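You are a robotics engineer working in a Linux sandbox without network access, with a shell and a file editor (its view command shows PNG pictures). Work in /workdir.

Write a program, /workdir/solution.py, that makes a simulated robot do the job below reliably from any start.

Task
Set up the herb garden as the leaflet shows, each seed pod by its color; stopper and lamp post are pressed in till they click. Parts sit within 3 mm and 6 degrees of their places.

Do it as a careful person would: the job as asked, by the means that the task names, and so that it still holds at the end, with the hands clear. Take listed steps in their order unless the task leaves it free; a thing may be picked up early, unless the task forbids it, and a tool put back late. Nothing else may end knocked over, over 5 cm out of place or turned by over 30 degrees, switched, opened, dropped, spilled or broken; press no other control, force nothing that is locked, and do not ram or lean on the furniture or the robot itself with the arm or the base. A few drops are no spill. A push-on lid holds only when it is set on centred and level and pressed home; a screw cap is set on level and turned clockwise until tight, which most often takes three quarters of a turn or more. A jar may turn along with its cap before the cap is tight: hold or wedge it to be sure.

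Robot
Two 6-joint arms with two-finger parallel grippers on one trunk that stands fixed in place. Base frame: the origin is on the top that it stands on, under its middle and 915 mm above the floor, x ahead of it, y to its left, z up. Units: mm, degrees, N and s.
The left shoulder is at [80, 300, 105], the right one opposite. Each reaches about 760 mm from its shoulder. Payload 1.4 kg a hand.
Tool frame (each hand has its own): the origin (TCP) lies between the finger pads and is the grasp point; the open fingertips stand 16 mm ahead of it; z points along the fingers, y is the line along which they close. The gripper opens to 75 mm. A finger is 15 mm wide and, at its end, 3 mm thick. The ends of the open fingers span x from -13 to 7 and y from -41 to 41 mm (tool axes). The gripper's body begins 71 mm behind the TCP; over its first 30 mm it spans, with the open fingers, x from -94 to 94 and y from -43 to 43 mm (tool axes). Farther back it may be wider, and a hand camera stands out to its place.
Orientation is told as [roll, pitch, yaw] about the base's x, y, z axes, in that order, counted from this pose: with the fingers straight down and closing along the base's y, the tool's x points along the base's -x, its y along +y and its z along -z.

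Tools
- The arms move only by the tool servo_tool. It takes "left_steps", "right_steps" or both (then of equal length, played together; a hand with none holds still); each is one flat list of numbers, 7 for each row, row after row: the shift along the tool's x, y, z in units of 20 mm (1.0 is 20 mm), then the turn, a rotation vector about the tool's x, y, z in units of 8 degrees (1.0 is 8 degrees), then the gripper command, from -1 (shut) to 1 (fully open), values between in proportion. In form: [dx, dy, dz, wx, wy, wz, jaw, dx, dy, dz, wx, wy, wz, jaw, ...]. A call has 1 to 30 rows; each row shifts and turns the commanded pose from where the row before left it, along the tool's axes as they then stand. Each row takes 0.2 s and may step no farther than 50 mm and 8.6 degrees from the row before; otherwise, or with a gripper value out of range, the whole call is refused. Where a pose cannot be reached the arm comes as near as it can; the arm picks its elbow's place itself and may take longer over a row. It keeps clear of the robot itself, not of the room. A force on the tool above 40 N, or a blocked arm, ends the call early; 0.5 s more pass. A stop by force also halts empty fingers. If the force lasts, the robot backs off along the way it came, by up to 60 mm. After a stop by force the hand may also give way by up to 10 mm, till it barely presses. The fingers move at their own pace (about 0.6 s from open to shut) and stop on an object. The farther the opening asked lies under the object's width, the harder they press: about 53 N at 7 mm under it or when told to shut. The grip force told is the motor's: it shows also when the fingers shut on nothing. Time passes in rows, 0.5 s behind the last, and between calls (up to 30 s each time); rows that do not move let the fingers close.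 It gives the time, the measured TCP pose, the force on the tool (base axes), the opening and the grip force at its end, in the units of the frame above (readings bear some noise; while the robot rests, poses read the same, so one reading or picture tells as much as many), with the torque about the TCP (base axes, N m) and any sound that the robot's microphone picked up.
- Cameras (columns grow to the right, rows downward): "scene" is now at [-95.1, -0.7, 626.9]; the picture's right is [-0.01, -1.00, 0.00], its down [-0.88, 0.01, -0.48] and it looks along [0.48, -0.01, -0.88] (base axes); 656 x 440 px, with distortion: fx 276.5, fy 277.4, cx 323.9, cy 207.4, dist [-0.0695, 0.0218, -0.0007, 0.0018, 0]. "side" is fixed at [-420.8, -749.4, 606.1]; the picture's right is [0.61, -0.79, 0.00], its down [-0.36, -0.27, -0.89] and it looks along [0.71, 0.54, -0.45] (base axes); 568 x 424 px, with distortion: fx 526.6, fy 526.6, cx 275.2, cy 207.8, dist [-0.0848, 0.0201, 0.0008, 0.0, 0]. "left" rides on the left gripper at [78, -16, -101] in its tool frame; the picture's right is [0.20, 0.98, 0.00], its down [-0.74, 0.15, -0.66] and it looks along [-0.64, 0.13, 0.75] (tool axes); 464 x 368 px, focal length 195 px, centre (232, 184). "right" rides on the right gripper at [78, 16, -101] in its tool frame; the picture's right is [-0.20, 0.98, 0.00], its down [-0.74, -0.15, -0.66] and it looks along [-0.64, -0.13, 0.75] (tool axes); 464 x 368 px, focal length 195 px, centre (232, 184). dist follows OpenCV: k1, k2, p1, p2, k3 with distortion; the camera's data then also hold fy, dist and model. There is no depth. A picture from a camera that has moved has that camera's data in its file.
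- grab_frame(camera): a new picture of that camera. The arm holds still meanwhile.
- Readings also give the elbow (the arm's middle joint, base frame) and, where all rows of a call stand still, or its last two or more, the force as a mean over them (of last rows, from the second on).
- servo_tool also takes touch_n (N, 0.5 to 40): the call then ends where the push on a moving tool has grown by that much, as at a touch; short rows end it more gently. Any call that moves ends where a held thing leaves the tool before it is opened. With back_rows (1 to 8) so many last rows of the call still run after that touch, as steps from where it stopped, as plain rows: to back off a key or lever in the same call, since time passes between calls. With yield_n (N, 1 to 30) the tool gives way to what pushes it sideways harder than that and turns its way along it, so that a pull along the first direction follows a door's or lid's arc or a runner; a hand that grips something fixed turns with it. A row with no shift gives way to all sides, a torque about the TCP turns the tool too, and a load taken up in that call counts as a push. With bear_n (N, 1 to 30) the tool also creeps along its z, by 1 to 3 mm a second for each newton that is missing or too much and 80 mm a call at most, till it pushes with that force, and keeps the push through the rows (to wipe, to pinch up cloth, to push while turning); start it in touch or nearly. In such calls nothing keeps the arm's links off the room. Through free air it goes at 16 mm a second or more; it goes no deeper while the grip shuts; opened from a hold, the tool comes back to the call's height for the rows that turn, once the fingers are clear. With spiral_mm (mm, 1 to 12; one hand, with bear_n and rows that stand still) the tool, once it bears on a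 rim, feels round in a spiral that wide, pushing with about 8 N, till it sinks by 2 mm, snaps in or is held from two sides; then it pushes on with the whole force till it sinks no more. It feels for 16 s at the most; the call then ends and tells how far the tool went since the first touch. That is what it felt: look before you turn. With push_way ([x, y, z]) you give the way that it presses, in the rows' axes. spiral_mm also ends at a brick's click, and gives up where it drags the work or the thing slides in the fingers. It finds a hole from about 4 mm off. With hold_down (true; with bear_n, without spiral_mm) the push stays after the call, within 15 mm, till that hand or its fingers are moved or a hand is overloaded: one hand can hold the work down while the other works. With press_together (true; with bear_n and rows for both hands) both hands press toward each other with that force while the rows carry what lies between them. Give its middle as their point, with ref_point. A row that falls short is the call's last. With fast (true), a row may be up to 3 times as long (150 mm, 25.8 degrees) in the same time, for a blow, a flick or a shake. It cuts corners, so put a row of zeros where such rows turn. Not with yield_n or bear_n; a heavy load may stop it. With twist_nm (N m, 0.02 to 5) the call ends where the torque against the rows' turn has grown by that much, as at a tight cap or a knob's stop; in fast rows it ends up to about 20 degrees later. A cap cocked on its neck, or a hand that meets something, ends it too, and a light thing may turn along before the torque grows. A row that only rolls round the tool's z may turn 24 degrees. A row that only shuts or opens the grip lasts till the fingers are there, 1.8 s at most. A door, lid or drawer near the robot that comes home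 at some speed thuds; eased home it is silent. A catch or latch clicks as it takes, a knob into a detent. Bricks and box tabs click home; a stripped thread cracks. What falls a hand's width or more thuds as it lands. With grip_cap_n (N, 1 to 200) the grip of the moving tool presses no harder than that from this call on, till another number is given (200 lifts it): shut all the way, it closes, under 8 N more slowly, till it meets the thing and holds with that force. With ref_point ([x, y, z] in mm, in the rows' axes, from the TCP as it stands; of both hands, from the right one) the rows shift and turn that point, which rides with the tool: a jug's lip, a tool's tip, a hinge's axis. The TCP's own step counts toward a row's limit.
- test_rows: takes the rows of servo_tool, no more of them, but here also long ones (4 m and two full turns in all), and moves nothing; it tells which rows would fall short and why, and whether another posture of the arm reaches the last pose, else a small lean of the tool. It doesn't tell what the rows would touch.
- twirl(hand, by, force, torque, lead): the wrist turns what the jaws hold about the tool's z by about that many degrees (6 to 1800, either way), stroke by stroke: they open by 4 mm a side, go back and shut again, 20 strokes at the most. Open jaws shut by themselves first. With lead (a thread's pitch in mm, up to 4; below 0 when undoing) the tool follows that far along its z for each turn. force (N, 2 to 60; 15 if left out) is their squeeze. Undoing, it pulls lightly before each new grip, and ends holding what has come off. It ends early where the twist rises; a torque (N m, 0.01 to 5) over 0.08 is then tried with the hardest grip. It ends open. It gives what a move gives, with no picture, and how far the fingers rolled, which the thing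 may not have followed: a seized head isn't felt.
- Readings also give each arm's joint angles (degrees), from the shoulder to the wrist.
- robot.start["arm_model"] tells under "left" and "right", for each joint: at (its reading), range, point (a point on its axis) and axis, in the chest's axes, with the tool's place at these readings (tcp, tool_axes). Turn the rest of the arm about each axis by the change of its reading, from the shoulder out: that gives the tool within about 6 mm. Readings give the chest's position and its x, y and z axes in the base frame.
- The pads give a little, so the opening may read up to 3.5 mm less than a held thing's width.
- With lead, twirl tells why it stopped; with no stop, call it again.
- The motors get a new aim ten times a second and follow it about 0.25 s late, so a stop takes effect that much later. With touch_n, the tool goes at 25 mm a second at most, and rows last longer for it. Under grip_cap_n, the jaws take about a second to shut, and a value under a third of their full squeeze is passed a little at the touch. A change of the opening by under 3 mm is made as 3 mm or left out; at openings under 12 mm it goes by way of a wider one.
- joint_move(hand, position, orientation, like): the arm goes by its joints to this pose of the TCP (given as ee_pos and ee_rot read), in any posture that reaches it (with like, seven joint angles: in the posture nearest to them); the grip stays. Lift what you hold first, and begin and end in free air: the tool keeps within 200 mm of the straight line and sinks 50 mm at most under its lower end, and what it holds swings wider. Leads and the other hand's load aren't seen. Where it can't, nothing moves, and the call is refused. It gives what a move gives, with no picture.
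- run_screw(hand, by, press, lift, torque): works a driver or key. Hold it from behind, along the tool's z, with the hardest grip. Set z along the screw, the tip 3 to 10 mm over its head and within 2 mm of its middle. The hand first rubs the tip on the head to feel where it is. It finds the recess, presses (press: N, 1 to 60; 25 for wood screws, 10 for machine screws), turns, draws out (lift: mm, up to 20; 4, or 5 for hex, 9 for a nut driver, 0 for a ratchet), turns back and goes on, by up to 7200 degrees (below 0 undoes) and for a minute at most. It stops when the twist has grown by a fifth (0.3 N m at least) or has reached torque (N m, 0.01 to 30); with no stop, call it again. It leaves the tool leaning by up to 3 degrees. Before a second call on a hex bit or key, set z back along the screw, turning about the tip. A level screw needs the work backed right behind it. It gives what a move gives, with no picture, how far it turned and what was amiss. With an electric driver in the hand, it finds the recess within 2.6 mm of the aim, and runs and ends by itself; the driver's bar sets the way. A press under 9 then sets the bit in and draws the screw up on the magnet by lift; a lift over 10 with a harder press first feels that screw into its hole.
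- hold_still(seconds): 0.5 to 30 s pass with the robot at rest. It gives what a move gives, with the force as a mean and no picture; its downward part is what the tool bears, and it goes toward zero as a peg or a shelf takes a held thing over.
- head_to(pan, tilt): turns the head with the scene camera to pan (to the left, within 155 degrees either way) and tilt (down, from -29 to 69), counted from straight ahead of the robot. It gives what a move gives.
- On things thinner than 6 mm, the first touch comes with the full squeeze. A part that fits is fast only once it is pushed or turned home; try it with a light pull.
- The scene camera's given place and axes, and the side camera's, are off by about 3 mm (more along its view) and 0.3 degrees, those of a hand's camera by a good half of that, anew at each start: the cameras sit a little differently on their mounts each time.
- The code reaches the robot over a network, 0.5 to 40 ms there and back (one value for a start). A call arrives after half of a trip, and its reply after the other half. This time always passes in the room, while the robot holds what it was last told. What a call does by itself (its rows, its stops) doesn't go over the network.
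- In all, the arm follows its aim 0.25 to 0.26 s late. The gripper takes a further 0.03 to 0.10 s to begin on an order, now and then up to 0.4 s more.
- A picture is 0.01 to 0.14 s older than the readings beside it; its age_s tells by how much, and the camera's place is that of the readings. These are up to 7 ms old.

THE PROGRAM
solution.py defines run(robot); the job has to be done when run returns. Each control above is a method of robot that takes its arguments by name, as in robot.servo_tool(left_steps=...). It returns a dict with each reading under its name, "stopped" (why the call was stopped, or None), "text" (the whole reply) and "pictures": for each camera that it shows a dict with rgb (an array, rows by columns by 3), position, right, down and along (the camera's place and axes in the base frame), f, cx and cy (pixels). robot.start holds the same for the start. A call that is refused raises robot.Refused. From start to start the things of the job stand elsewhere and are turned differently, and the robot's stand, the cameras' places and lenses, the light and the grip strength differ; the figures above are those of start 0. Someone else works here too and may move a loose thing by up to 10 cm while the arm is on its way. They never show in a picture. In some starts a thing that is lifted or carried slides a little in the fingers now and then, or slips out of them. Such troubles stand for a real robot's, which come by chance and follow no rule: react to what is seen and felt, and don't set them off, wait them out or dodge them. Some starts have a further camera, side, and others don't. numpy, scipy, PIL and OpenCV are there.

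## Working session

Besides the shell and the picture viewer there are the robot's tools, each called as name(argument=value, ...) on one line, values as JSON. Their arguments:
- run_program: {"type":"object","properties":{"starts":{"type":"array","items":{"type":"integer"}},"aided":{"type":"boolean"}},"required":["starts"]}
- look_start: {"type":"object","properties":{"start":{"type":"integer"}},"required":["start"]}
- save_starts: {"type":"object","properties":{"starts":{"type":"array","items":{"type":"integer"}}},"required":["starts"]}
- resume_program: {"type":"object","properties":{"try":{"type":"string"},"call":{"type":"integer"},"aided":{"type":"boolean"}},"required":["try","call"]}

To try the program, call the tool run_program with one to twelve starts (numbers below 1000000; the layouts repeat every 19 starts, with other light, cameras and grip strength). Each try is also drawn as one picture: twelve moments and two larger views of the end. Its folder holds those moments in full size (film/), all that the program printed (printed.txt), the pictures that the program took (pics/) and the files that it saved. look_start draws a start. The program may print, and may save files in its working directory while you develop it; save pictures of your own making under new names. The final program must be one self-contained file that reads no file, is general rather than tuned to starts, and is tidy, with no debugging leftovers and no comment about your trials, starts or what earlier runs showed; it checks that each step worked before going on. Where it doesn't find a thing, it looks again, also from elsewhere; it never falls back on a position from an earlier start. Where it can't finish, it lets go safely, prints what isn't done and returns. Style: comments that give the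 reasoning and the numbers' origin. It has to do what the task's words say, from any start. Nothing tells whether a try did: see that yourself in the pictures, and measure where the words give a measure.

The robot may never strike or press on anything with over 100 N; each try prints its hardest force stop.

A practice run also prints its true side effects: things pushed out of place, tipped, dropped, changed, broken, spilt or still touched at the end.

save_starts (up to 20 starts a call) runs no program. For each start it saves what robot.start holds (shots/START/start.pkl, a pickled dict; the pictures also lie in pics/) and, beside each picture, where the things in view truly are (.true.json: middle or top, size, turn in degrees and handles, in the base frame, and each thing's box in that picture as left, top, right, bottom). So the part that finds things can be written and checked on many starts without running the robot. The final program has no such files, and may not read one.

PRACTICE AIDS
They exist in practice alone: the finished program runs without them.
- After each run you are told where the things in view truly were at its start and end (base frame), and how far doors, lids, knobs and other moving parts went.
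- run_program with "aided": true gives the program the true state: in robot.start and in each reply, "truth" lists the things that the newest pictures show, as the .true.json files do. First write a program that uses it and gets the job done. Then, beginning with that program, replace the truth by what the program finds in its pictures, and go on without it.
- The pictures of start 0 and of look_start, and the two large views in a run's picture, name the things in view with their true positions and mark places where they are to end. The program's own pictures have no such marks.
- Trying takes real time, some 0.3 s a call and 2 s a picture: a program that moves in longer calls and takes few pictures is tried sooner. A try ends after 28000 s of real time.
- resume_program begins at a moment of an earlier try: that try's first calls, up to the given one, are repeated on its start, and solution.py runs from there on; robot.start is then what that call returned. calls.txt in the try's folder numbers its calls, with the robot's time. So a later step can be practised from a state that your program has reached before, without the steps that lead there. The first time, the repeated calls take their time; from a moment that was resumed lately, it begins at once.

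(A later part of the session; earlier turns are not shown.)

run_program(starts=[3,44,45,100,101,102,103,104,105,106,107,108], aided=true)

```text
start 3: the program ran to its end; ended at 1038 s after 564 calls; force stops 0; side effects: none; picture: runs/035_start3/film.png
truly, at the start (base frame, mm): herb garden tank middle [322.0, 39.0, 38.0], turned -80.0 degrees; water pump middle [335.0, 252.0, 32.0], turned -94.0 degrees; pod deck middle [228.0, 360.0, 21.0], turned -94.0 degrees; basil seed pod middle [245.0, -433.0, 33.0], turned -87.0 degrees; clear dome middle [302.0, -310.0, 23.0], turned -87.0 degrees; chili seed pod middle [250.0, -553.0, 33.0], turned -87.0 degrees; clear dome middle [305.0, -370.0, 23.0], turned -87.0 degrees; dill seed pod middle [239.0, -313.0, 33.0], turned -87.0 degrees; clear dome middle [308.0, -430.0, 23.0], turned -87.0 degrees; thyme seed pod middle [242.0, -373.0, 33.0], turned -87.0 degrees; clear dome middle [311.0, -490.0, 23.0], turned -87.0 degrees; mint seed pod middle [248.0, -493.0, 33.0], turned -87.0 degrees; clear dome middle [313.0, -550.0, 23.0], turned -87.0 degrees; orange dipstick middle [345.0, 392.0, 42.0], turned -94.0 degrees; grow lamp hood middle [415.0, -425.0, 26.0], turned -87.0 degrees; teal filler stopper middle [340.0, 327.0, 21.0], turned -94.0 degrees
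truly, at the end (base frame, mm): herb garden tank middle [322.0, 39.0, 38.0], turned -80.0 degrees; water pump middle [339.0, 41.0, 31.0], turned -80.0 degrees; pod deck middle [310.0, 36.0, 78.0], turned -79.0 degrees; basil seed pod middle [267.0, 100.0, 61.0], turned -79.0 degrees; clear dome middle [327.0, 85.0, 90.0], turned -34.0 degrees; chili seed pod middle [280.0, 30.0, 61.0], turned -79.0 degrees; clear dome middle [344.0, -1.0, 90.0], turned -16.0 degrees; dill seed pod middle [293.0, -38.0, 61.0], turned -79.0 degrees; clear dome middle [308.0, -430.0, 23.0], turned -87.0 degrees; thyme seed pod middle [327.0, 85.0, 61.0], turned -73.0 degrees; clear dome middle [311.0, -490.0, 23.0], turned -87.0 degrees; mint seed pod middle [344.0, -2.0, 61.0], turned -81.0 degrees; clear dome middle [313.0, -550.0, 23.0], turned -87.0 degrees; orange dipstick middle [369.0, -43.0, 54.0], turned -152.0 degrees; grow lamp hood middle [415.0, -425.0, 26.0], turned -87.0 degrees; teal filler stopper middle [337.0, 131.0, 76.0], turned -125.0 degrees
Trouble with the dome: it does not go in
Trouble with the dome: it does not sit right
Trouble with the dome: the fingers missed it
Trouble with the dome: the fingers missed it
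Trouble with the dome: the fingers missed it
Trouble with the dome: the fingers missed it
Stopped, as five attempts failed. Not done: dome, dome, dome, dome, post, hood.
calls 564 real 2949 cpu 183

start 44: the program ran to its end; ended at 862 s after 461 calls; force stops 0; side effects: none; picture: runs/035_start44/film.png
truly, at the start (base frame, mm): herb garden tank middle [307.0, 50.0, 38.0], turned -93.0 degrees; water pump middle [361.0, 255.0, 32.0], turned -95.0 degrees; pod deck middle [256.0, 364.0, 21.0], turned -95.0 degrees; basil seed pod middle [234.0, -423.0, 33.0], turned -91.0 degrees; clear dome middle [298.0, -303.0, 23.0], turned -91.0 degrees; chili seed pod middle [232.0, -543.0, 33.0], turned -91.0 degrees; clear dome middle [297.0, -363.0, 23.0], turned -91.0 degrees; dill seed pod middle [235.0, -303.0, 33.0], turned -91.0 degrees; clear dome middle [297.0, -423.0, 23.0], turned -91.0 degrees; thyme seed pod middle [234.0, -363.0, 33.0], turned -91.0 degrees; clear dome middle [296.0, -483.0, 23.0], turned -91.0 degrees; mint seed pod middle [233.0, -483.0, 33.0], turned -91.0 degrees; clear dome middle [295.0, -543.0, 23.0], turned -91.0 degrees; orange dipstick middle [373.0, 394.0, 42.0], turned -95.0 degrees; grow lamp hood middle [404.0, -425.0, 26.0], turned -91.0 degrees; teal filler stopper middle [368.0, 330.0, 21.0], turned -95.0 degrees
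truly, at the end (base frame, mm): herb garden tank middle [297.0, 47.0, 38.0], turned -84.0 degrees; water pump middle [313.0, 49.0, 31.0], turned -84.0 degrees; pod deck middle [284.0, 46.0, 78.0], turned -84.0 degrees; basil seed pod middle [246.0, 113.0, 61.0], turned -84.0 degrees; clear dome middle [305.0, 93.0, 90.0], turned -24.0 degrees; chili seed pod middle [254.0, 43.0, 61.0], turned -84.0 degrees; clear dome middle [316.0, 5.0, 90.0], turned -23.0 degrees; dill seed pod middle [261.0, -27.0, 61.0], turned -85.0 degrees; clear dome middle [297.0, -423.0, 23.0], turned -91.0 degrees; thyme seed pod middle [305.0, 93.0, 61.0], turned -85.0 degrees; clear dome middle [296.0, -483.0, 23.0], turned -91.0 degrees; mint seed pod middle [315.0, 5.0, 61.0], turned -84.0 degrees; clear dome middle [295.0, -543.0, 23.0], turned -91.0 degrees; orange dipstick middle [336.0, -37.0, 54.0], turned -159.0 degrees; grow lamp hood middle [404.0, -425.0, 26.0], turned -91.0 degrees; teal filler stopper middle [319.0, 138.0, 76.0], turned 156.0 degrees
Trouble with the dome: it does not sit right
Trouble with the dome: it does not sit right
Trouble with the dome: the fingers missed it
Trouble with the dome: the fingers missed it
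Trouble with the dome: the fingers missed it
Trouble with the dome: the fingers missed it
Stopped, as five attempts failed. Not done: dome, dome, dome, dome, post, hood.
calls 461 real 2300 cpu 136

start 45: the program ran to its end; ended at 1337 s after 721 calls; force stops 0; side effects: none; picture: runs/035_start45/film.png
truly, at the start (base frame, mm): herb garden tank middle [335.0, 35.0, 38.0], turned -92.0 degrees; water pump middle [352.0, 241.0, 32.0], turned -98.0 degrees; pod deck middle [253.0, 356.0, 21.0], turned -98.0 degrees; basil seed pod middle [231.0, -418.0, 33.0], turned -92.0 degrees; clear dome middle [298.0, -300.0, 23.0], turned -92.0 degrees; chili seed pod middle [226.0, -537.0, 33.0], turned -92.0 degrees; clear dome middle [296.0, -360.0, 23.0], turned -92.0 degrees; dill seed pod middle [235.0, -298.0, 33.0], turned -92.0 degrees; clear dome middle [294.0, -420.0, 23.0], turned -92.0 degrees; thyme seed pod middle [233.0, -358.0, 33.0], turned -92.0 degrees; clear dome middle [291.0, -480.0, 23.0], turned -92.0 degrees; mint seed pod middle [228.0, -477.0, 33.0], turned -92.0 degrees; clear dome middle [289.0, -540.0, 23.0], turned -92.0 degrees; orange dipstick middle [372.0, 379.0, 42.0], turned -98.0 degrees; grow lamp hood middle [401.0, -424.0, 26.0], turned -92.0 degrees; teal filler stopper middle [363.0, 315.0, 21.0], turned -98.0 degrees
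truly, at the end (base frame, mm): herb garden tank middle [329.0, 32.0, 38.0], turned -85.0 degrees; water pump middle [346.0, 34.0, 31.0], turned -85.0 degrees; pod deck middle [316.0, 30.0, 78.0], turned -85.0 degrees; basil seed pod middle [279.0, 98.0, 61.0], turned -35.0 degrees; clear dome middle [319.0, -316.0, 23.0], turned -83.0 degrees; chili seed pod middle [286.0, 28.0, 61.0], turned -72.0 degrees; clear dome middle [296.0, -360.0, 23.0], turned -92.0 degrees; dill seed pod middle [292.0, -42.0, 61.0], turned -65.0 degrees; clear dome middle [294.0, -420.0, 23.0], turned -92.0 degrees; thyme seed pod middle [338.0, 77.0, 61.0], turned -98.0 degrees; clear dome middle [291.0, -480.0, 23.0], turned -92.0 degrees; mint seed pod middle [345.0, -12.0, 61.0], turned -33.0 degrees; clear dome middle [289.0, -540.0, 23.0], turned -92.0 degrees; orange dipstick middle [367.0, -53.0, 54.0], turned 94.0 degrees; grow lamp hood middle [401.0, -424.0, 26.0], turned -92.0 degrees; teal filler stopper middle [352.0, 122.0, 76.0], turned -130.0 degrees
Trouble with the dome: it does not go in
Trouble with the dome: it does not go in
Trouble with the dome: it does not go in
Trouble with the dome: it does not go in
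Trouble with the dome: it does not go in
Stopped, as five attempts failed. Not done: dome, dome, dome, dome, dome, post, hood.
calls 721 real 3970 cpu 249

start 100: the program ran to its end; ended at 1035 s after 515 calls; force stops 0; side effects: none; picture: runs/035_start100/film.png
truly, at the start (base frame, mm): herb garden tank middle [307.0, 27.0, 38.0], turned -109.0 degrees; water pump middle [378.0, 258.0, 32.0], turned -88.0 degrees; pod deck middle [260.0, 354.0, 21.0], turned -88.0 degrees; basil seed pod middle [238.0, -413.0, 33.0], turned -91.0 degrees; clear dome middle [304.0, -295.0, 23.0], turned -91.0 degrees; chili seed pod middle [236.0, -533.0, 33.0], turned -91.0 degrees; clear dome middle [303.0, -355.0, 23.0], turned -91.0 degrees; dill seed pod middle [241.0, -293.0, 33.0], turned -91.0 degrees; clear dome middle [301.0, -415.0, 23.0], turned -91.0 degrees; thyme seed pod middle [240.0, -353.0, 33.0], turned -91.0 degrees; clear dome middle [300.0, -475.0, 23.0], turned -91.0 degrees; mint seed pod middle [237.0, -473.0, 33.0], turned -91.0 degrees; clear dome middle [299.0, -534.0, 23.0], turned -91.0 degrees; orange dipstick middle [373.0, 398.0, 42.0], turned -88.0 degrees; grow lamp hood middle [409.0, -417.0, 26.0], turned -91.0 degrees; teal filler stopper middle [375.0, 333.0, 21.0], turned -88.0 degrees
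truly, at the end (base frame, mm): herb garden tank middle [301.0, 25.0, 38.0], turned -88.0 degrees; water pump middle [319.0, 26.0, 31.0], turned -88.0 degrees; pod deck middle [288.0, 25.0, 78.0], turned -88.0 degrees; basil seed pod middle [256.0, 95.0, 61.0], turned -62.0 degrees; clear dome middle [313.0, 71.0, 90.0], turned -26.0 degrees; chili seed pod middle [258.0, 24.0, 61.0], turned -30.0 degrees; clear dome middle [315.0, -20.0, 90.0], turned -28.0 degrees; dill seed pod middle [260.0, -45.0, 61.0], turned -137.0 degrees; clear dome middle [256.0, 94.0, 90.0], turned 11.0 degrees; thyme seed pod middle [313.0, 71.0, 61.0], turned -95.0 degrees; clear dome middle [300.0, -475.0, 23.0], turned -91.0 degrees; mint seed pod middle [315.0, -20.0, 61.0], turned -101.0 degrees; clear dome middle [299.0, -534.0, 23.0], turned -91.0 degrees; orange dipstick middle [334.0, -61.0, 54.0], turned -100.0 degrees; grow lamp hood middle [409.0, -416.0, 26.0], turned -91.0 degrees; teal filler stopper middle [330.0, 115.0, 76.0], turned 166.0 degrees
Trouble with the dome: it does not sit right
Trouble with the dome: it does not sit right
Trouble with the dome: the dome cannot be found
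Trouble with the dome: the dome cannot be found
Trouble with the dome: the dome cannot be found
Stopped, as five attempts failed. Not done: dome, dome, dome, post, hood.
calls 515 real 2733 cpu 186

start 101: the program ran to its end; ended at 1077 s after 576 calls; force stops 0; side effects: none; picture: runs/035_start101/film.png
truly, at the start (base frame, mm): herb garden tank middle [307.0, 50.0, 38.0], turned -93.0 degrees; water pump middle [361.0, 255.0, 32.0], turned -95.0 degrees; pod deck middle [256.0, 364.0, 21.0], turned -95.0 degrees; basil seed pod middle [234.0, -423.0, 33.0], turned -91.0 degrees; clear dome middle [298.0, -303.0, 23.0], turned -91.0 degrees; chili seed pod middle [232.0, -543.0, 33.0], turned -91.0 degrees; clear dome middle [297.0, -363.0, 23.0], turned -91.0 degrees; dill seed pod middle [235.0, -303.0, 33.0], turned -91.0 degrees; clear dome middle [297.0, -423.0, 23.0], turned -91.0 degrees; thyme seed pod middle [234.0, -363.0, 33.0], turned -91.0 degrees; clear dome middle [296.0, -483.0, 23.0], turned -91.0 degrees; mint seed pod middle [233.0, -483.0, 33.0], turned -91.0 degrees; clear dome middle [295.0, -543.0, 23.0], turned -91.0 degrees; orange dipstick middle [373.0, 394.0, 42.0], turned -95.0 degrees; grow lamp hood middle [404.0, -425.0, 26.0], turned -91.0 degrees; teal filler stopper middle [368.0, 330.0, 21.0], turned -95.0 degrees
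truly, at the end (base frame, mm): herb garden tank middle [299.0, 47.0, 38.0], turned -83.0 degrees; water pump middle [316.0, 49.0, 31.0], turned -83.0 degrees; pod deck middle [287.0, 46.0, 78.0], turned -83.0 degrees; basil seed pod middle [248.0, 112.0, 61.0], turned -82.0 degrees; clear dome middle [306.0, 93.0, 90.0], turned -40.0 degrees; chili seed pod middle [257.0, 42.0, 61.0], turned -89.0 degrees; clear dome middle [319.0, 6.0, 90.0], turned -22.0 degrees; dill seed pod middle [266.0, -27.0, 61.0], turned -77.0 degrees; clear dome middle [297.0, -423.0, 23.0], turned -91.0 degrees; thyme seed pod middle [307.0, 93.0, 61.0], turned -89.0 degrees; clear dome middle [296.0, -483.0, 23.0], turned -91.0 degrees; mint seed pod middle [319.0, 5.0, 61.0], turned -87.0 degrees; clear dome middle [376.0, -549.0, 23.0], turned -86.0 degrees; orange dipstick middle [342.0, -36.0, 54.0], turned -73.0 degrees; grow lamp hood middle [404.0, -425.0, 26.0], turned -91.0 degrees; teal filler stopper middle [319.0, 139.0, 76.0], turned 157.0 degrees
Trouble with the dome: it does not go in
Trouble with the dome: it does not sit right
Trouble with the dome: it does not sit right
Trouble with the dome: it does not sit right
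Trouble with the dome: the fingers missed it
Trouble with the dome: the fingers missed it
Stopped, as five attempts failed. Not done: dome, dome, dome, dome, post, hood.
calls 576 real 2988 cpu 200

start 102: the program ran to its end; ended at 860 s after 416 calls; force stops 0; side effects: none; picture: runs/035_start102/film.png
truly, at the start (base frame, mm): herb garden tank middle [335.0, 35.0, 38.0], turned -92.0 degrees; water pump middle [352.0, 241.0, 32.0], turned -98.0 degrees; pod deck middle [253.0, 356.0, 21.0], turned -98.0 degrees; basil seed pod middle [231.0, -418.0, 33.0], turned -92.0 degrees; clear dome middle [298.0, -300.0, 23.0], turned -92.0 degrees; chili seed pod middle [226.0, -537.0, 33.0], turned -92.0 degrees; clear dome middle [296.0, -360.0, 23.0], turned -92.0 degrees; dill seed pod middle [235.0, -298.0, 33.0], turned -92.0 degrees; clear dome middle [294.0, -420.0, 23.0], turned -92.0 degrees; thyme seed pod middle [233.0, -358.0, 33.0], turned -92.0 degrees; clear dome middle [291.0, -480.0, 23.0], turned -92.0 degrees; mint seed pod middle [228.0, -477.0, 33.0], turned -92.0 degrees; clear dome middle [289.0, -540.0, 23.0], turned -92.0 degrees; orange dipstick middle [372.0, 379.0, 42.0], turned -98.0 degrees; grow lamp hood middle [401.0, -424.0, 26.0], turned -92.0 degrees; teal filler stopper middle [363.0, 315.0, 21.0], turned -98.0 degrees
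truly, at the end (base frame, mm): herb garden tank middle [327.0, 31.0, 38.0], turned -87.0 degrees; water pump middle [344.0, 32.0, 31.0], turned -87.0 degrees; pod deck middle [314.0, 29.0, 78.0], turned -87.0 degrees; basil seed pod middle [280.0, 97.0, 61.0], turned -87.0 degrees; clear dome middle [337.0, 75.0, 90.0], turned -43.0 degrees; chili seed pod middle [285.0, 28.0, 61.0], turned -87.0 degrees; clear dome middle [296.0, -360.0, 23.0], turned -92.0 degrees; dill seed pod middle [288.0, -42.0, 61.0], turned -87.0 degrees; clear dome middle [294.0, -420.0, 23.0], turned -92.0 degrees; thyme seed pod middle [337.0, 75.0, 61.0], turned -87.0 degrees; clear dome middle [291.0, -480.0, 23.0], turned -92.0 degrees; mint seed pod middle [342.0, -14.0, 61.0], turned -88.0 degrees; clear dome middle [289.0, -540.0, 23.0], turned -92.0 degrees; orange dipstick middle [363.0, -57.0, 54.0], turned -162.0 degrees; grow lamp hood middle [401.0, -424.0, 26.0], turned -92.0 degrees; teal filler stopper middle [354.0, 119.0, 76.0], turned 167.0 degrees
Trouble with the dome: it does not sit right
Trouble with the dome: the dome cannot be found
Trouble with the dome: the dome cannot be found
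Trouble with the dome: the dome cannot be found
Trouble with the dome: the dome cannot be found
Stopped, as five attempts failed. Not done: dome, dome, dome, dome, dome, post, hood.
calls 416 real 2294 cpu 148

start 103: the program ran to its end; ended at 881 s after 472 calls; force stops 0; side effects: none; picture: runs/035_start103/film.png
truly, at the start (base frame, mm): herb garden tank middle [314.0, 30.0, 38.0], turned -104.0 degrees; water pump middle [345.0, 238.0, 32.0], turned -89.0 degrees; pod deck middle [230.0, 336.0, 21.0], turned -89.0 degrees; basil seed pod middle [253.0, -424.0, 33.0], turned -88.0 degrees; clear dome middle [312.0, -302.0, 23.0], turned -88.0 degrees; chili seed pod middle [257.0, -544.0, 33.0], turned -88.0 degrees; clear dome middle [314.0, -362.0, 23.0], turned -88.0 degrees; dill seed pod middle [249.0, -304.0, 33.0], turned -88.0 degrees; clear dome middle [316.0, -422.0, 23.0], turned -88.0 degrees; thyme seed pod middle [251.0, -364.0, 33.0], turned -88.0 degrees; clear dome middle [318.0, -482.0, 23.0], turned -88.0 degrees; mint seed pod middle [255.0, -484.0, 33.0], turned -88.0 degrees; clear dome middle [320.0, -542.0, 23.0], turned -88.0 degrees; orange dipstick middle [343.0, 378.0, 42.0], turned -89.0 degrees; grow lamp hood middle [424.0, -419.0, 26.0], turned -88.0 degrees; teal filler stopper middle [344.0, 313.0, 21.0], turned -89.0 degrees
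truly, at the end (base frame, mm): herb garden tank middle [304.0, 29.0, 38.0], turned -90.0 degrees; water pump middle [321.0, 29.0, 31.0], turned -90.0 degrees; pod deck middle [291.0, 28.0, 78.0], turned -90.0 degrees; basil seed pod middle [261.0, 98.0, 61.0], turned -90.0 degrees; clear dome middle [319.0, 77.0, 94.0], turned -29.0 degrees; chili seed pod middle [261.0, 28.0, 61.0], turned -90.0 degrees; clear dome middle [314.0, -362.0, 23.0], turned -88.0 degrees; dill seed pod middle [261.0, -42.0, 61.0], turned -89.0 degrees; clear dome middle [316.0, -422.0, 23.0], turned -88.0 degrees; thyme seed pod middle [317.0, 73.0, 61.0], turned -93.0 degrees; clear dome middle [318.0, -482.0, 23.0], turned -88.0 degrees; mint seed pod middle [317.0, -17.0, 61.0], turned -90.0 degrees; clear dome middle [320.0, -542.0, 23.0], turned -88.0 degrees; orange dipstick middle [335.0, -59.0, 54.0], turned 169.0 degrees; grow lamp hood middle [424.0, -419.0, 26.0], turned -88.0 degrees; teal filler stopper middle [335.0, 117.0, 76.0], turned -119.0 degrees
Trouble with the dome: it has slid in the fingers
Trouble with the dome: it does not sit right
Trouble with the dome: it does not sit right
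Trouble with the dome: it does not sit right
Trouble with the dome: it does not sit right
Stopped, as five attempts failed. Not done: dome, dome, dome, dome, dome, post, hood.
calls 472 real 2321 cpu 155

start 104: the program ran to its end; ended at 1054 s after 569 calls; force stops 0; side effects: none; picture: runs/035_start104/film.png
truly, at the start (base frame, mm): herb garden tank middle [288.0, 17.0, 38.0], turned -55.0 degrees; water pump middle [360.0, 246.0, 32.0], turned -94.0 degrees; pod deck middle [254.0, 354.0, 21.0], turned -94.0 degrees; basil seed pod middle [258.0, -419.0, 33.0], turned -87.0 degrees; clear dome middle [314.0, -296.0, 23.0], turned -87.0 degrees; chili seed pod middle [265.0, -539.0, 33.0], turned -87.0 degrees; clear dome middle [318.0, -356.0, 23.0], turned -87.0 degrees; dill seed pod middle [251.0, -299.0, 33.0], turned -87.0 degrees; clear dome middle [321.0, -415.0, 23.0], turned -87.0 degrees; thyme seed pod middle [255.0, -359.0, 33.0], turned -87.0 degrees; clear dome middle [324.0, -475.0, 23.0], turned -87.0 degrees; mint seed pod middle [262.0, -479.0, 33.0], turned -87.0 degrees; clear dome middle [328.0, -535.0, 23.0], turned -87.0 degrees; orange dipstick middle [371.0, 385.0, 42.0], turned -94.0 degrees; grow lamp hood middle [428.0, -409.0, 26.0], turned -87.0 degrees; teal filler stopper middle [366.0, 321.0, 21.0], turned -94.0 degrees
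truly, at the end (base frame, mm): herb garden tank middle [297.0, 14.0, 38.0], turned -78.0 degrees; water pump middle [315.0, 17.0, 31.0], turned -78.0 degrees; pod deck middle [285.0, 11.0, 78.0], turned -78.0 degrees; basil seed pod middle [242.0, 74.0, 61.0], turned -79.0 degrees; clear dome middle [301.0, 61.0, 90.0], turned -37.0 degrees; chili seed pod middle [256.0, 5.0, 61.0], turned -78.0 degrees; clear dome middle [321.0, -28.0, 90.0], turned -23.0 degrees; dill seed pod middle [270.0, -63.0, 61.0], turned -78.0 degrees; clear dome middle [321.0, -415.0, 23.0], turned -87.0 degrees; thyme seed pod middle [301.0, 60.0, 61.0], turned -78.0 degrees; clear dome middle [324.0, -475.0, 23.0], turned -87.0 degrees; mint seed pod middle [320.0, -28.0, 61.0], turned -81.0 degrees; clear dome middle [328.0, -535.0, 23.0], turned -87.0 degrees; orange dipstick middle [346.0, -66.0, 54.0], turned -138.0 degrees; grow lamp hood middle [428.0, -409.0, 26.0], turned -87.0 degrees; teal filler stopper middle [310.0, 106.0, 76.0], turned 161.0 degrees
Trouble with the dome: it does not sit right
Trouble with the dome: it does not sit right
Trouble with the dome: it does not sit right
Trouble with the dome: it does not sit right
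Trouble with the dome: it does not sit right
Trouble with the dome: it does not sit right
Stopped, as five attempts failed. Not done: dome, dome, dome, dome, post, hood.
calls 569 real 3073 cpu 199

start 105: the program ran to its end; ended at 900 s after 425 calls; force stops 0; side effects: none; picture: runs/035_start105/film.png
truly, at the start (base frame, mm): herb garden tank middle [306.0, 53.0, 38.0], turned -91.0 degrees; water pump middle [383.0, 239.0, 32.0], turned -90.0 degrees; pod deck middle [269.0, 339.0, 21.0], turned -90.0 degrees; basil seed pod middle [254.0, -431.0, 33.0], turned -85.0 degrees; clear dome middle [305.0, -306.0, 23.0], turned -85.0 degrees; chili seed pod middle [265.0, -550.0, 33.0], turned -85.0 degrees; clear dome middle [311.0, -365.0, 23.0], turned -85.0 degrees; dill seed pod middle [243.0, -311.0, 33.0], turned -85.0 degrees; clear dome middle [316.0, -425.0, 23.0], turned -85.0 degrees; thyme seed pod middle [248.0, -371.0, 33.0], turned -85.0 degrees; clear dome middle [322.0, -485.0, 23.0], turned -85.0 degrees; mint seed pod middle [259.0, -491.0, 33.0], turned -85.0 degrees; clear dome middle [327.0, -545.0, 23.0], turned -85.0 degrees; orange dipstick middle [383.0, 379.0, 42.0], turned -90.0 degrees; grow lamp hood middle [423.0, -415.0, 26.0], turned -85.0 degrees; teal filler stopper middle [383.0, 314.0, 21.0], turned -90.0 degrees
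truly, at the end (base frame, mm): herb garden tank middle [294.0, 48.0, 38.0], turned -81.0 degrees; water pump middle [310.0, 50.0, 31.0], turned -81.0 degrees; pod deck middle [281.0, 45.0, 78.0], turned -81.0 degrees; basil seed pod middle [239.0, 110.0, 61.0], turned -81.0 degrees; clear dome middle [300.0, 93.0, 90.0], turned -36.0 degrees; chili seed pod middle [250.0, 41.0, 61.0], turned -81.0 degrees; clear dome middle [311.0, -365.0, 23.0], turned -85.0 degrees; dill seed pod middle [261.0, -28.0, 61.0], turned -81.0 degrees; clear dome middle [316.0, -425.0, 23.0], turned -85.0 degrees; thyme seed pod middle [299.0, 93.0, 61.0], turned -82.0 degrees; clear dome middle [322.0, -485.0, 23.0], turned -85.0 degrees; mint seed pod middle [313.0, 5.0, 61.0], turned -81.0 degrees; clear dome middle [327.0, -545.0, 23.0], turned -85.0 degrees; orange dipstick middle [337.0, -35.0, 54.0], turned -140.0 degrees; grow lamp hood middle [423.0, -415.0, 26.0], turned -85.0 degrees; teal filler stopper middle [310.0, 139.0, 76.0], turned 144.0 degrees
Trouble with the dome: it does not sit right
Trouble with the dome: the dome cannot be found
Trouble with the dome: the dome cannot be found
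Trouble with the dome: the dome cannot be found
Trouble with the dome: the dome cannot be found
Stopped, as five attempts failed. Not done: dome, dome, dome, dome, dome, post, hood.
calls 425 real 2431 cpu 154

start 106: the program ran to its end; ended at 882 s after 435 calls; force stops 0; side effects: none; picture: runs/035_start106/film.png
truly, at the start (base frame, mm): herb garden tank middle [324.0, 38.0, 38.0], turned -96.0 degrees; water pump middle [332.0, 238.0, 32.0], turned -98.0 degrees; pod deck middle [234.0, 354.0, 21.0], turned -98.0 degrees; basil seed pod middle [241.0, -413.0, 33.0], turned -94.0 degrees; clear dome middle [313.0, -299.0, 23.0], turned -94.0 degrees; chili seed pod middle [232.0, -533.0, 33.0], turned -94.0 degrees; clear dome middle [308.0, -358.0, 23.0], turned -94.0 degrees; dill seed pod middle [250.0, -294.0, 33.0], turned -94.0 degrees; clear dome middle [304.0, -418.0, 23.0], turned -94.0 degrees; thyme seed pod middle [246.0, -353.0, 33.0], turned -94.0 degrees; clear dome middle [299.0, -478.0, 23.0], turned -94.0 degrees; mint seed pod middle [236.0, -473.0, 33.0], turned -94.0 degrees; clear dome middle [294.0, -538.0, 23.0], turned -94.0 degrees; orange dipstick middle [352.0, 376.0, 42.0], turned -98.0 degrees; grow lamp hood middle [411.0, -426.0, 26.0], turned -94.0 degrees; teal filler stopper middle [343.0, 312.0, 21.0], turned -98.0 degrees
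truly, at the end (base frame, mm): herb garden tank middle [312.0, 35.0, 38.0], turned -87.0 degrees; water pump middle [330.0, 35.0, 31.0], turned -87.0 degrees; pod deck middle [299.0, 35.0, 78.0], turned -87.0 degrees; basil seed pod middle [266.0, 104.0, 61.0], turned -87.0 degrees; clear dome middle [322.0, 80.0, 90.0], turned -42.0 degrees; chili seed pod middle [269.0, 34.0, 61.0], turned -87.0 degrees; clear dome middle [308.0, -358.0, 23.0], turned -94.0 degrees; dill seed pod middle [272.0, -37.0, 61.0], turned -87.0 degrees; clear dome middle [304.0, -418.0, 23.0], turned -94.0 degrees; thyme seed pod middle [322.0, 80.0, 61.0], turned -87.0 degrees; clear dome middle [299.0, -478.0, 23.0], turned -94.0 degrees; mint seed pod middle [327.0, -9.0, 61.0], turned -87.0 degrees; clear dome middle [294.0, -538.0, 23.0], turned -94.0 degrees; orange dipstick middle [348.0, -51.0, 54.0], turned -162.0 degrees; grow lamp hood middle [411.0, -426.0, 26.0], turned -94.0 degrees; teal filler stopper middle [338.0, 125.0, 76.0], turned -132.0 degrees
Trouble with the dome: it does not sit right
Trouble with the dome: it does not sit right
Trouble with the dome: the dome cannot be found
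Trouble with the dome: the dome cannot be found
Trouble with the dome: the dome cannot be found
Stopped, as five attempts failed. Not done: dome, dome, dome, dome, dome, post, hood.
calls 435 real 2452 cpu 152

start 107: the program ran to its end; ended at 1020 s after 548 calls; force stops 0; side effects: none; picture: runs/035_start107/film.png
truly, at the start (base frame, mm): herb garden tank middle [274.0, 44.0, 38.0], turned -98.0 degrees; water pump middle [373.0, 252.0, 32.0], turned -91.0 degrees; pod deck middle [261.0, 354.0, 21.0], turned -91.0 degrees; basil seed pod middle [240.0, -426.0, 33.0], turned -86.0 degrees; clear dome middle [296.0, -303.0, 23.0], turned -86.0 degrees; chili seed pod middle [248.0, -546.0, 33.0], turned -86.0 degrees; clear dome middle [300.0, -363.0, 23.0], turned -86.0 degrees; dill seed pod middle [233.0, -307.0, 33.0], turned -86.0 degrees; clear dome middle [303.0, -423.0, 23.0], turned -86.0 degrees; thyme seed pod middle [237.0, -367.0, 33.0], turned -86.0 degrees; clear dome middle [307.0, -482.0, 23.0], turned -86.0 degrees; mint seed pod middle [244.0, -486.0, 33.0], turned -86.0 degrees; clear dome middle [311.0, -542.0, 23.0], turned -86.0 degrees; orange dipstick middle [376.0, 392.0, 42.0], turned -91.0 degrees; grow lamp hood middle [411.0, -416.0, 26.0], turned -86.0 degrees; teal filler stopper middle [375.0, 327.0, 21.0], turned -91.0 degrees
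truly, at the end (base frame, mm): herb garden tank middle [266.0, 41.0, 38.0], turned -83.0 degrees; water pump middle [284.0, 43.0, 31.0], turned -83.0 degrees; pod deck middle [253.0, 39.0, 78.0], turned -83.0 degrees; basil seed pod middle [214.0, 104.0, 61.0], turned -82.0 degrees; clear dome middle [273.0, 86.0, 90.0], turned -23.0 degrees; chili seed pod middle [223.0, 35.0, 61.0], turned -83.0 degrees; clear dome middle [284.0, -2.0, 90.0], turned -17.0 degrees; dill seed pod middle [233.0, -34.0, 61.0], turned -83.0 degrees; clear dome middle [303.0, -423.0, 23.0], turned -86.0 degrees; thyme seed pod middle [274.0, 86.0, 61.0], turned -83.0 degrees; clear dome middle [307.0, -482.0, 23.0], turned -86.0 degrees; mint seed pod middle [284.0, -3.0, 61.0], turned -83.0 degrees; clear dome middle [382.0, -543.0, 23.0], turned -85.0 degrees; orange dipstick middle [309.0, -43.0, 54.0], turned -120.0 degrees; grow lamp hood middle [411.0, -416.0, 26.0], turned -86.0 degrees; teal filler stopper middle [286.0, 131.0, 76.0], turned -52.0 degrees
Trouble with the dome: it does not sit right
Trouble with the dome: it does not sit right
Trouble with the dome: it does not sit right
Trouble with the dome: it does not sit right
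Trouble with the dome: it does not sit right
Stopped, as five attempts failed. Not done: dome, dome, dome, dome, post, hood.
calls 548 real 2774 cpu 196

start 108: the program ran to its end; ended at 909 s after 449 calls; force stops 0; side effects: none; picture: runs/035_start108/film.png
truly, at the start (base frame, mm): herb garden tank middle [258.0, 47.0, 38.0], turned -95.0 degrees; water pump middle [373.0, 260.0, 32.0], turned -95.0 degrees; pod deck middle [268.0, 368.0, 21.0], turned -95.0 degrees; basil seed pod middle [263.0, -414.0, 33.0], turned -93.0 degrees; clear dome middle [333.0, -298.0, 23.0], turned -93.0 degrees; chili seed pod middle [256.0, -534.0, 33.0], turned -93.0 degrees; clear dome middle [329.0, -358.0, 23.0], turned -93.0 degrees; dill seed pod middle [270.0, -294.0, 33.0], turned -93.0 degrees; clear dome middle [325.0, -418.0, 23.0], turned -93.0 degrees; thyme seed pod middle [266.0, -354.0, 33.0], turned -93.0 degrees; clear dome middle [322.0, -478.0, 23.0], turned -93.0 degrees; mint seed pod middle [259.0, -474.0, 33.0], turned -93.0 degrees; clear dome middle [318.0, -538.0, 23.0], turned -93.0 degrees; orange dipstick middle [385.0, 399.0, 42.0], turned -95.0 degrees; grow lamp hood middle [433.0, -424.0, 26.0], turned -93.0 degrees; teal filler stopper middle [379.0, 334.0, 21.0], turned -95.0 degrees
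truly, at the end (base frame, mm): herb garden tank middle [251.0, 46.0, 38.0], turned -80.0 degrees; water pump middle [268.0, 48.0, 31.0], turned -80.0 degrees; pod deck middle [239.0, 44.0, 78.0], turned -80.0 degrees; basil seed pod middle [196.0, 107.0, 61.0], turned -80.0 degrees; clear dome middle [256.0, 93.0, 90.0], turned -21.0 degrees; chili seed pod middle [209.0, 38.0, 61.0], turned -80.0 degrees; clear dome middle [329.0, -358.0, 23.0], turned -93.0 degrees; dill seed pod middle [221.0, -30.0, 61.0], turned -80.0 degrees; clear dome middle [325.0, -418.0, 23.0], turned -93.0 degrees; thyme seed pod middle [256.0, 93.0, 61.0], turned -80.0 degrees; clear dome middle [322.0, -478.0, 23.0], turned -93.0 degrees; mint seed pod middle [272.0, 4.0, 61.0], turned -86.0 degrees; clear dome middle [318.0, -538.0, 23.0], turned -93.0 degrees; orange dipstick middle [297.0, -35.0, 54.0], turned -140.0 degrees; grow lamp hood middle [433.0, -424.0, 26.0], turned -93.0 degrees; teal filler stopper middle [266.0, 138.0, 76.0], turned 145.0 degrees
Trouble with the dome: it does not sit right
Trouble with the dome: it has slid in the fingers
Trouble with the dome: it does not sit right
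Trouble with the dome: the dome cannot be found
Trouble with the dome: the dome cannot be found
Stopped, as five attempts failed. Not done: dome, dome, dome, dome, dome, post, hood.
calls 449 real 2363 cpu 143
```

resume_program(try="034_start20", call=439, aided=true)

```text
start 20: the program ran to its end; ended at 942 s after 52 calls; force stops 0; side effects: none; picture: runs/036_start20/film.png
truly, at the start (base frame, mm): herb garden tank middle [315.0, 49.0, 38.0], turned -92.0 degrees; water pump middle [379.0, 249.0, 32.0], turned -89.0 degrees; pod deck middle [263.0, 347.0, 21.0], turned -89.0 degrees; basil seed pod middle [250.0, -423.0, 33.0], turned -93.0 degrees; clear dome middle [319.0, -306.0, 23.0], turned -93.0 degrees; chili seed pod middle [243.0, -543.0, 33.0], turned -93.0 degrees; clear dome middle [315.0, -366.0, 23.0], turned -93.0 degrees; dill seed pod middle [256.0, -303.0, 33.0], turned -93.0 degrees; clear dome middle [312.0, -426.0, 23.0], turned -93.0 degrees; thyme seed pod middle [253.0, -363.0, 33.0], turned -93.0 degrees; clear dome middle [309.0, -486.0, 23.0], turned -93.0 degrees; mint seed pod middle [246.0, -483.0, 33.0], turned -93.0 degrees; clear dome middle [306.0, -546.0, 23.0], turned -93.0 degrees; orange dipstick middle [376.0, 389.0, 42.0], turned -89.0 degrees; grow lamp hood middle [420.0, -432.0, 26.0], turned -93.0 degrees; teal filler stopper middle [378.0, 324.0, 21.0], turned -89.0 degrees
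truly, at the end (base frame, mm): herb garden tank middle [305.0, 45.0, 38.0], turned -85.0 degrees; water pump middle [321.0, 46.0, 31.0], turned -86.0 degrees; pod deck middle [292.0, 44.0, 78.0], turned -85.0 degrees; basil seed pod middle [256.0, 112.0, 61.0], turned -93.0 degrees; clear dome middle [315.0, 91.0, 90.0], turned -23.0 degrees; chili seed pod middle [261.0, 42.0, 61.0], turned -64.0 degrees; clear dome middle [321.0, 2.0, 90.0], turned -44.0 degrees; dill seed pod middle [267.0, -28.0, 61.0], turned -76.0 degrees; clear dome middle [257.0, 112.0, 90.0], turned 12.0 degrees; thyme seed pod middle [314.0, 91.0, 61.0], turned -78.0 degrees; clear dome middle [262.0, 43.0, 90.0], turned -8.0 degrees; mint seed pod middle [321.0, 2.0, 61.0], turned -94.0 degrees; clear dome middle [267.0, -28.0, 90.0], turned -2.0 degrees; orange dipstick middle [342.0, -40.0, 54.0], turned 177.0 degrees; grow lamp hood middle [420.0, -432.0, 26.0], turned -93.0 degrees; teal filler stopper middle [328.0, 136.0, 76.0], turned 140.0 degrees
calls 52 real 621 cpu 11
```

```bash
cd /workdir; for s in 102 106 107; do echo "--- $s"; awk '/^== dome/{f=1} f' runs/035_start$s/out.txt | grep -v "glide\|travel\|watch\|plan\|width\|in hand" | cut -c1-140 | head -42; done
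```

```text
--- 102
== dome purple pod
   look 293 right  | all 0.67
   look 295 right  | all 0.66
   look 299 right  | all 0.65
   look 301 right dome 0.60 | all 0.64
   look 304 left dome 0.39 | all 0.56
   look 305 right dome -0.01 | all 0.57
   hover [-0.3  1.  25.5  0.6  2.9 -0. ] [-5.2 -7.5 -4.2] TRUE [338.0, 77.0] z109 t1 y48
   variant A
      weigh dome -0.25 -> 0.04
   look 307 left dome 0.39 | all 0.56
   look 308 right dome -0.01 | all 0.56
   seen [ 3.8  2.1 10.8  0.  -4.2  0. ] [5.6 6.1 2.8] TRUE [336.0, 78.0] z97 t2 y48
   look 312 left dome 0.40 | all 0.57
   look 313 right dome 0.06 | all 0.57
   hangs [ 0.5 -0.1  9.6 -0.1 -0.2 -0. ] [5.9 7.5 3.1] TRUE [337.0, 75.0] z95 t2 y48
   look 317 left dome 0.09 | all 0.55
   look 318 right  | all 0.59
   UNSEEN [ 0.1 -0.5  9.5  0.   0.3 -0. ] [-2.7 -2.7 -3.2] TRUE [337.0, 75.0] z76 t0 y47 sc-0.00
   look 320 left dome 0.09 | all 0.54
   look 321 right dome 0.20 | all 0.58
   UNSEEN [ 0.1 -0.5  9.5 -0.   0.3  0. ] [5.5 6.4 3.9] TRUE [337.0, 75.0] z76 t0 y47 sc-0.11
   look 323 left dome 0.11 | all 0.55
   look 324 right  | all 0.49
   UNSEEN [ 0.7 -0.4  7.6  0.2  1.2 -0. ] [4.7 4.2 3. ] TRUE [337.0, 75.0] z76 t0 y47 sc-0.02
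!! TROUBLE it does not sit right
   look 330 right  | all 0.57
   look 332 right  | all 0.57
   spot dome 0.56 [390.5 115.1   0.    0.    0.    0. ]
   look 336 scene  | all 0.64
   spot dome 0.59 [403.2  81.9   0.    0.    0.    0. ]
   look 339 right  | all 0.58
   spot dome 0.41 [455.2 204.8   0.    0.    0.    0. ]
   look 341 right  | all 0.57
   spot dome 0.51 [392.4 121.3   0.    0.    0.    0. ]
   look 343 right  | all 0.61
   spot dome 0.52 [395.6 139.4   0.    0.    0.    0. ]
   look 345 right  | all 0.59
   spot dome 0.49 [419.7 132.3   0.    0.    0.    0. ]
   look 347 right  | all 0.57
   spot dome 0.55 [348.8 168.5   0.    0.    0.    0. ]
!! TROUBLE the dome cannot be found
--- 106
== dome purple pod
   look 291 right  | all 0.67
   look 293 right  | all 0.66
   look 297 right  | all 0.65
   look 299 right dome 0.60 | all 0.63
   look 302 left dome 0.41 | all 0.57
   look 303 right dome 0.46 | all 0.61
   hover [-1.4  2.5 30.4  0.5  2.1 -0. ] [5.8 7.5 3.4] TRUE [321.0, 82.0] z107 t1 y49
   variant A
   look 305 left dome 0.24 | all 0.56
   look 306 right dome 0.46 | all 0.60
   seen [-0.5  0.6 17.6  0.2  0.2 -0. ] [5.2 7.1 2.7] TRUE [322.0, 81.0] z94 t1 y48
   look 312 left dome 0.41 | all 0.57
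   look 313 right dome 0.51 | all 0.60
   hangs [ 0.5 -0.1  9.7 -0.1 -0.3 -0. ] [1.1 2.  1.3] TRUE [323.0, 81.0] z87 t2 y48
   look 317 left deck 0.24 | all 0.55
   look 318 right dome 0.19 | all 0.59
   UNSEEN [ 0.5 -0.1  9.7 -0.1 -0.3 -0. ] [-4.5 -6.7 -4. ] TRUE [322.0, 81.0] z76 t0 y48 sc-0.11
   look 320 left deck 0.21 | all 0.55
   look 321 right  | all 0.55
   released [-0.6 -0.1  9.6  0.8  0.5 -0. ] [4.3 5.6 2.5] TRUE [322.0, 81.0] z76 t0 y48 sc0.05
      weigh dome -0.26 -> 0.02
   look 323 left deck 0.23 | all 0.56
   look 324 right  | all 0.51
   released [-4.5 -0.   4.9 -0.2  5.3  0. ] [-1.   0.4 -2.6] TRUE [322.0, 81.0] z76 t0 y48 sc0.18
!! TROUBLE it does not sit right
   look 330 right  | all 0.61
   look 332 right  | all 0.60
   look 336 right  | all 0.60
      weigh dome -0.18 -> 0.17
   look 338 right dome 0.49 | all 0.62
   look 342 left  | all 0.62
   look 343 right dome 0.46 | all 0.61
   hover [ 0.   0.  32.1 -0.1  0.4  0. ] [-2.9 -3.3 -0.9] TRUE [322.0, 81.0] z109 t1 y48
   variant A
   look 345 left  | all 0.62
   look 346 right dome 0.40 | all 0.59
   seen [-1.4 -0.1 15.  -0.2  0.4  0. ] [5.7 8.3 3.4] TRUE [321.0, 80.0] z92 t1 y48
   look 350 left  | all 0.61
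   look 351 right dome 0.50 | all 0.59
   hangs [-0.9  0.1 10.5  0.1 -0.1  0. ] [-2.2 -2.6 -0.6] TRUE [322.0, 80.0] z88 t0 y48
   look 355 left  | all 0.60
--- 107
== dome purple pod
   look 305 right  | all 0.62
   look 307 right  | all 0.64
   look 311 right  | all 0.63
   look 313 right dome 0.62 | all 0.61
   look 316 left dome 0.51 | all 0.55
   look 317 right dome 0.47 | all 0.60
   hover [-0.5 -1.  28.2  0.3  1.4 -0. ] [-3.5 -7.2 -3.5] TRUE [274.0, 87.0] z105 t1 y67
   variant B
   look 319 left dome 0.51 | all 0.56
   look 320 right dome 0.41 | all 0.60
   seen [ 2.5  0.1 14.6  0.1  0.4 -0. ] [4.2 6.5 2.7] TRUE [274.0, 89.0] z92 t0 y67
   look 324 left dome 0.20 | all 0.57
   look 325 right dome 0.49 | all 0.61
   hangs [ 0.4  0.3  5.6 -0.  -0.1 -0. ] [3.7 6.4 1.8] TRUE [273.0, 87.0] z83 t1 y68
   look 327 left dome 0.28 | all 0.56
   look 328 right dome 0.36 | all 0.61
   BLOCKED [ 0.2  0.2  4.7  0.  -0.2  0. ] [1.2 2.5 1.8] TRUE [273.0, 87.0] z82 t1 y68
   look 332 left dome 0.55 | all 0.54
   look 333 right dome 0.48 | all 0.61
   hover [ 1.4 -0.1 32.3  0.1 -1.8  0. ] [-3.5 -5.8 -2.8] TRUE [274.0, 88.0] z110 t1 y68
   variant B
   look 335 left dome 0.44 | all 0.54
   look 336 right dome 0.40 | all 0.59
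   seen [ 0.4 -1.7 15.2 -0.4  0.5  0. ] [ 0.5 -1.3  1.8] TRUE [275.0, 87.0] z93 t1 y67
   look 340 left dome 0.64 | all 0.55
   look 341 right dome 0.48 | all 0.60
   hangs [ 0.5 -0.2  5.9 -0.   0.8  0. ] [1.4 2.6 2.3] TRUE [274.0, 87.0] z84 t0 y67
   look 343 left dome 0.48 | all 0.55
   look 344 right dome 0.43 | all 0.62
   hangs [-0.2 -0.   2.7 -0.  -0.  -0. ] [3.4 6.5 1.7] TRUE [273.0, 86.0] z80 t2 y67
   look 348 left  | all 0.56
   look 349 right  | all 0.61
   released [ 0.8 -0.1 -2.2 -0.  -1.8 -0. ] [-3.6 -6.7 -3.6] TRUE [273.0, 86.0] z76 t0 y67 sc0.31
## call 349 t 1776
== dome blue pod
   look 352 right dome 0.05 | all 0.60
   look 354 right dome -0.01 | all 0.58
   look 358 right dome -0.01 | all 0.55
   look 360 right dome 0.02 dome 0.52 | all 0.56
   look 363 left dome 0.33 | all 0.61
   look 364 right dome 0.42 | all 0.63
```

```bash
cd /workdir; grep -v "glide\|travel\|watch" runs/036_start20/out.txt | cut -c1-230 | head -70
```

```text
## call 439 t 0
== post tank
   plan cost 1.6 lean 32 back 0 turn 0 spin 0
   look 442 left  | all 0.47
   look 444 left  | all 0.51
   width 23.1
   look 448 left  | all 0.45
   in hand [-0.4 -0.6 -1.8 -0.4 -0.1 -0.1]
   look 450 left post 0.45 | all 0.43
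   look 453 right post 0.47 | all 0.52
   look 454 left post 0.61 | all 0.61
   hover [ 0.1 -0.9 64.8 -4.6 -8.   0.7] [ 3.9 -3.8  2.8] 
   look 456 right post 0.47 | all 0.52
   look 457 left post 0.56 | all 0.57
   seen [ 0.6 -2.  51.8 -4.8 -8.3  0.4] [ 3.6 -3.5  2.5] 
   touch [ 3.2 -3.5 42.5 -5.1 -9.2 -0.3] [ 3.1 -3.2  2.5] 
   down [ 3.6 -1.7 41.5 -4.7 -9.1 -0.1] [-0.8  0.1  6.7] 
   slid [-1.   1.5 38.  -4.7 -8.9 -0.3] [ 3.9 -3.3  3.5] 
   righted [-1.3  1.7 38.1  0.2 -0.4 -0. ] [-4.4  3.3  0.2] 
   sunk [-1.1  1.  37.9 -0.2 -0.6 -0. ] [-0.2 -2.6  7.9] 
   BLOCKED [-1.1  1.  37.9 -0.2 -0.6 -0. ] [-0.2 -2.6  7.9] 
   look 466 right post 0.53 | all 0.52
   look 467 left post 0.44 | all 0.48
   looked [ 0.4  1.  38.  -0.3 -1.2  0.8] [-0.2 -2.6  7.9] 
   POST [('herb garden ', [305.0, 45.0, 38.0], -83.0, 0)] hand [ -3.2   2.2 167.    0.7 147.2  -1.4] q [ 41.7  16.9  70.9  72.  113.5  45.3] w 23.1
   look 469 right post 0.59 | all 0.54
   look 470 left post 0.41 | all 0.49
   yaw+ [-0.9  1.5 26.5  1.2  0.7  3.8] [-3.8  4.4 -4.4] 
   POST [('herb garden ', [305.0, 45.0, 38.0], -83.0, 0)] hand [ -0.1  -0.6 155.6  -2.6 149.2   1.6] q [ 41.7  21.   67.1  75.6 114.2  48.6] w 23.1
   down [-2.3  1.  13.9  0.   0.6  1.4] [ 4.  -5.8  3.4] 
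   down [-0.8 -0.8 13.7 -1.  -0.4  1. ] [ 2.9 -4.2  7.2] 
   rocked [ 4.8 -2.8  7.3  0.1 -0.9  0.3] [-5.2  4.  -4.8] 
   down [ 5.  -3.4  3.9 -0.6 -1.2  0. ] [ 2.9 -5.2  4.4] 
   rocked [ 5.  -2.9  2.2 -0.1 -0.9  0.1] [-5.5  4.  -4.7] 
   pressed [ 4.8 -2.7  2.  -0.  -0.9  0.1] [-3.5  3.5  0.3] 
   pressed [ 4.3 -2.1  1.5  0.1 -0.8  0.1] [-1.   0.5  7. ] 
   pressed [ 3.5 -1.3  0.8  0.3 -0.6  0.1] [-2.2  2.4 11.8] 
   pressed [ 3.7 -0.  -0.4  0.7 -0.6  0.1] [-1.3  1.6 17.4] 
   pressed [ 2.3  2.6 -6.   1.5 -0.   0.2] [-0.4  1.5 21. ] 
      text: heard: snap
   pressed [ 2.8  2.9 -8.5  1.8  0.1  0.2] [-0.1  1.2 26.7] 
   eased [ 9.3 -4.1 -0.8  0.4 -1.2  0.2] [-2.8  3.8 -2.6] 
## call 491 t 621
```

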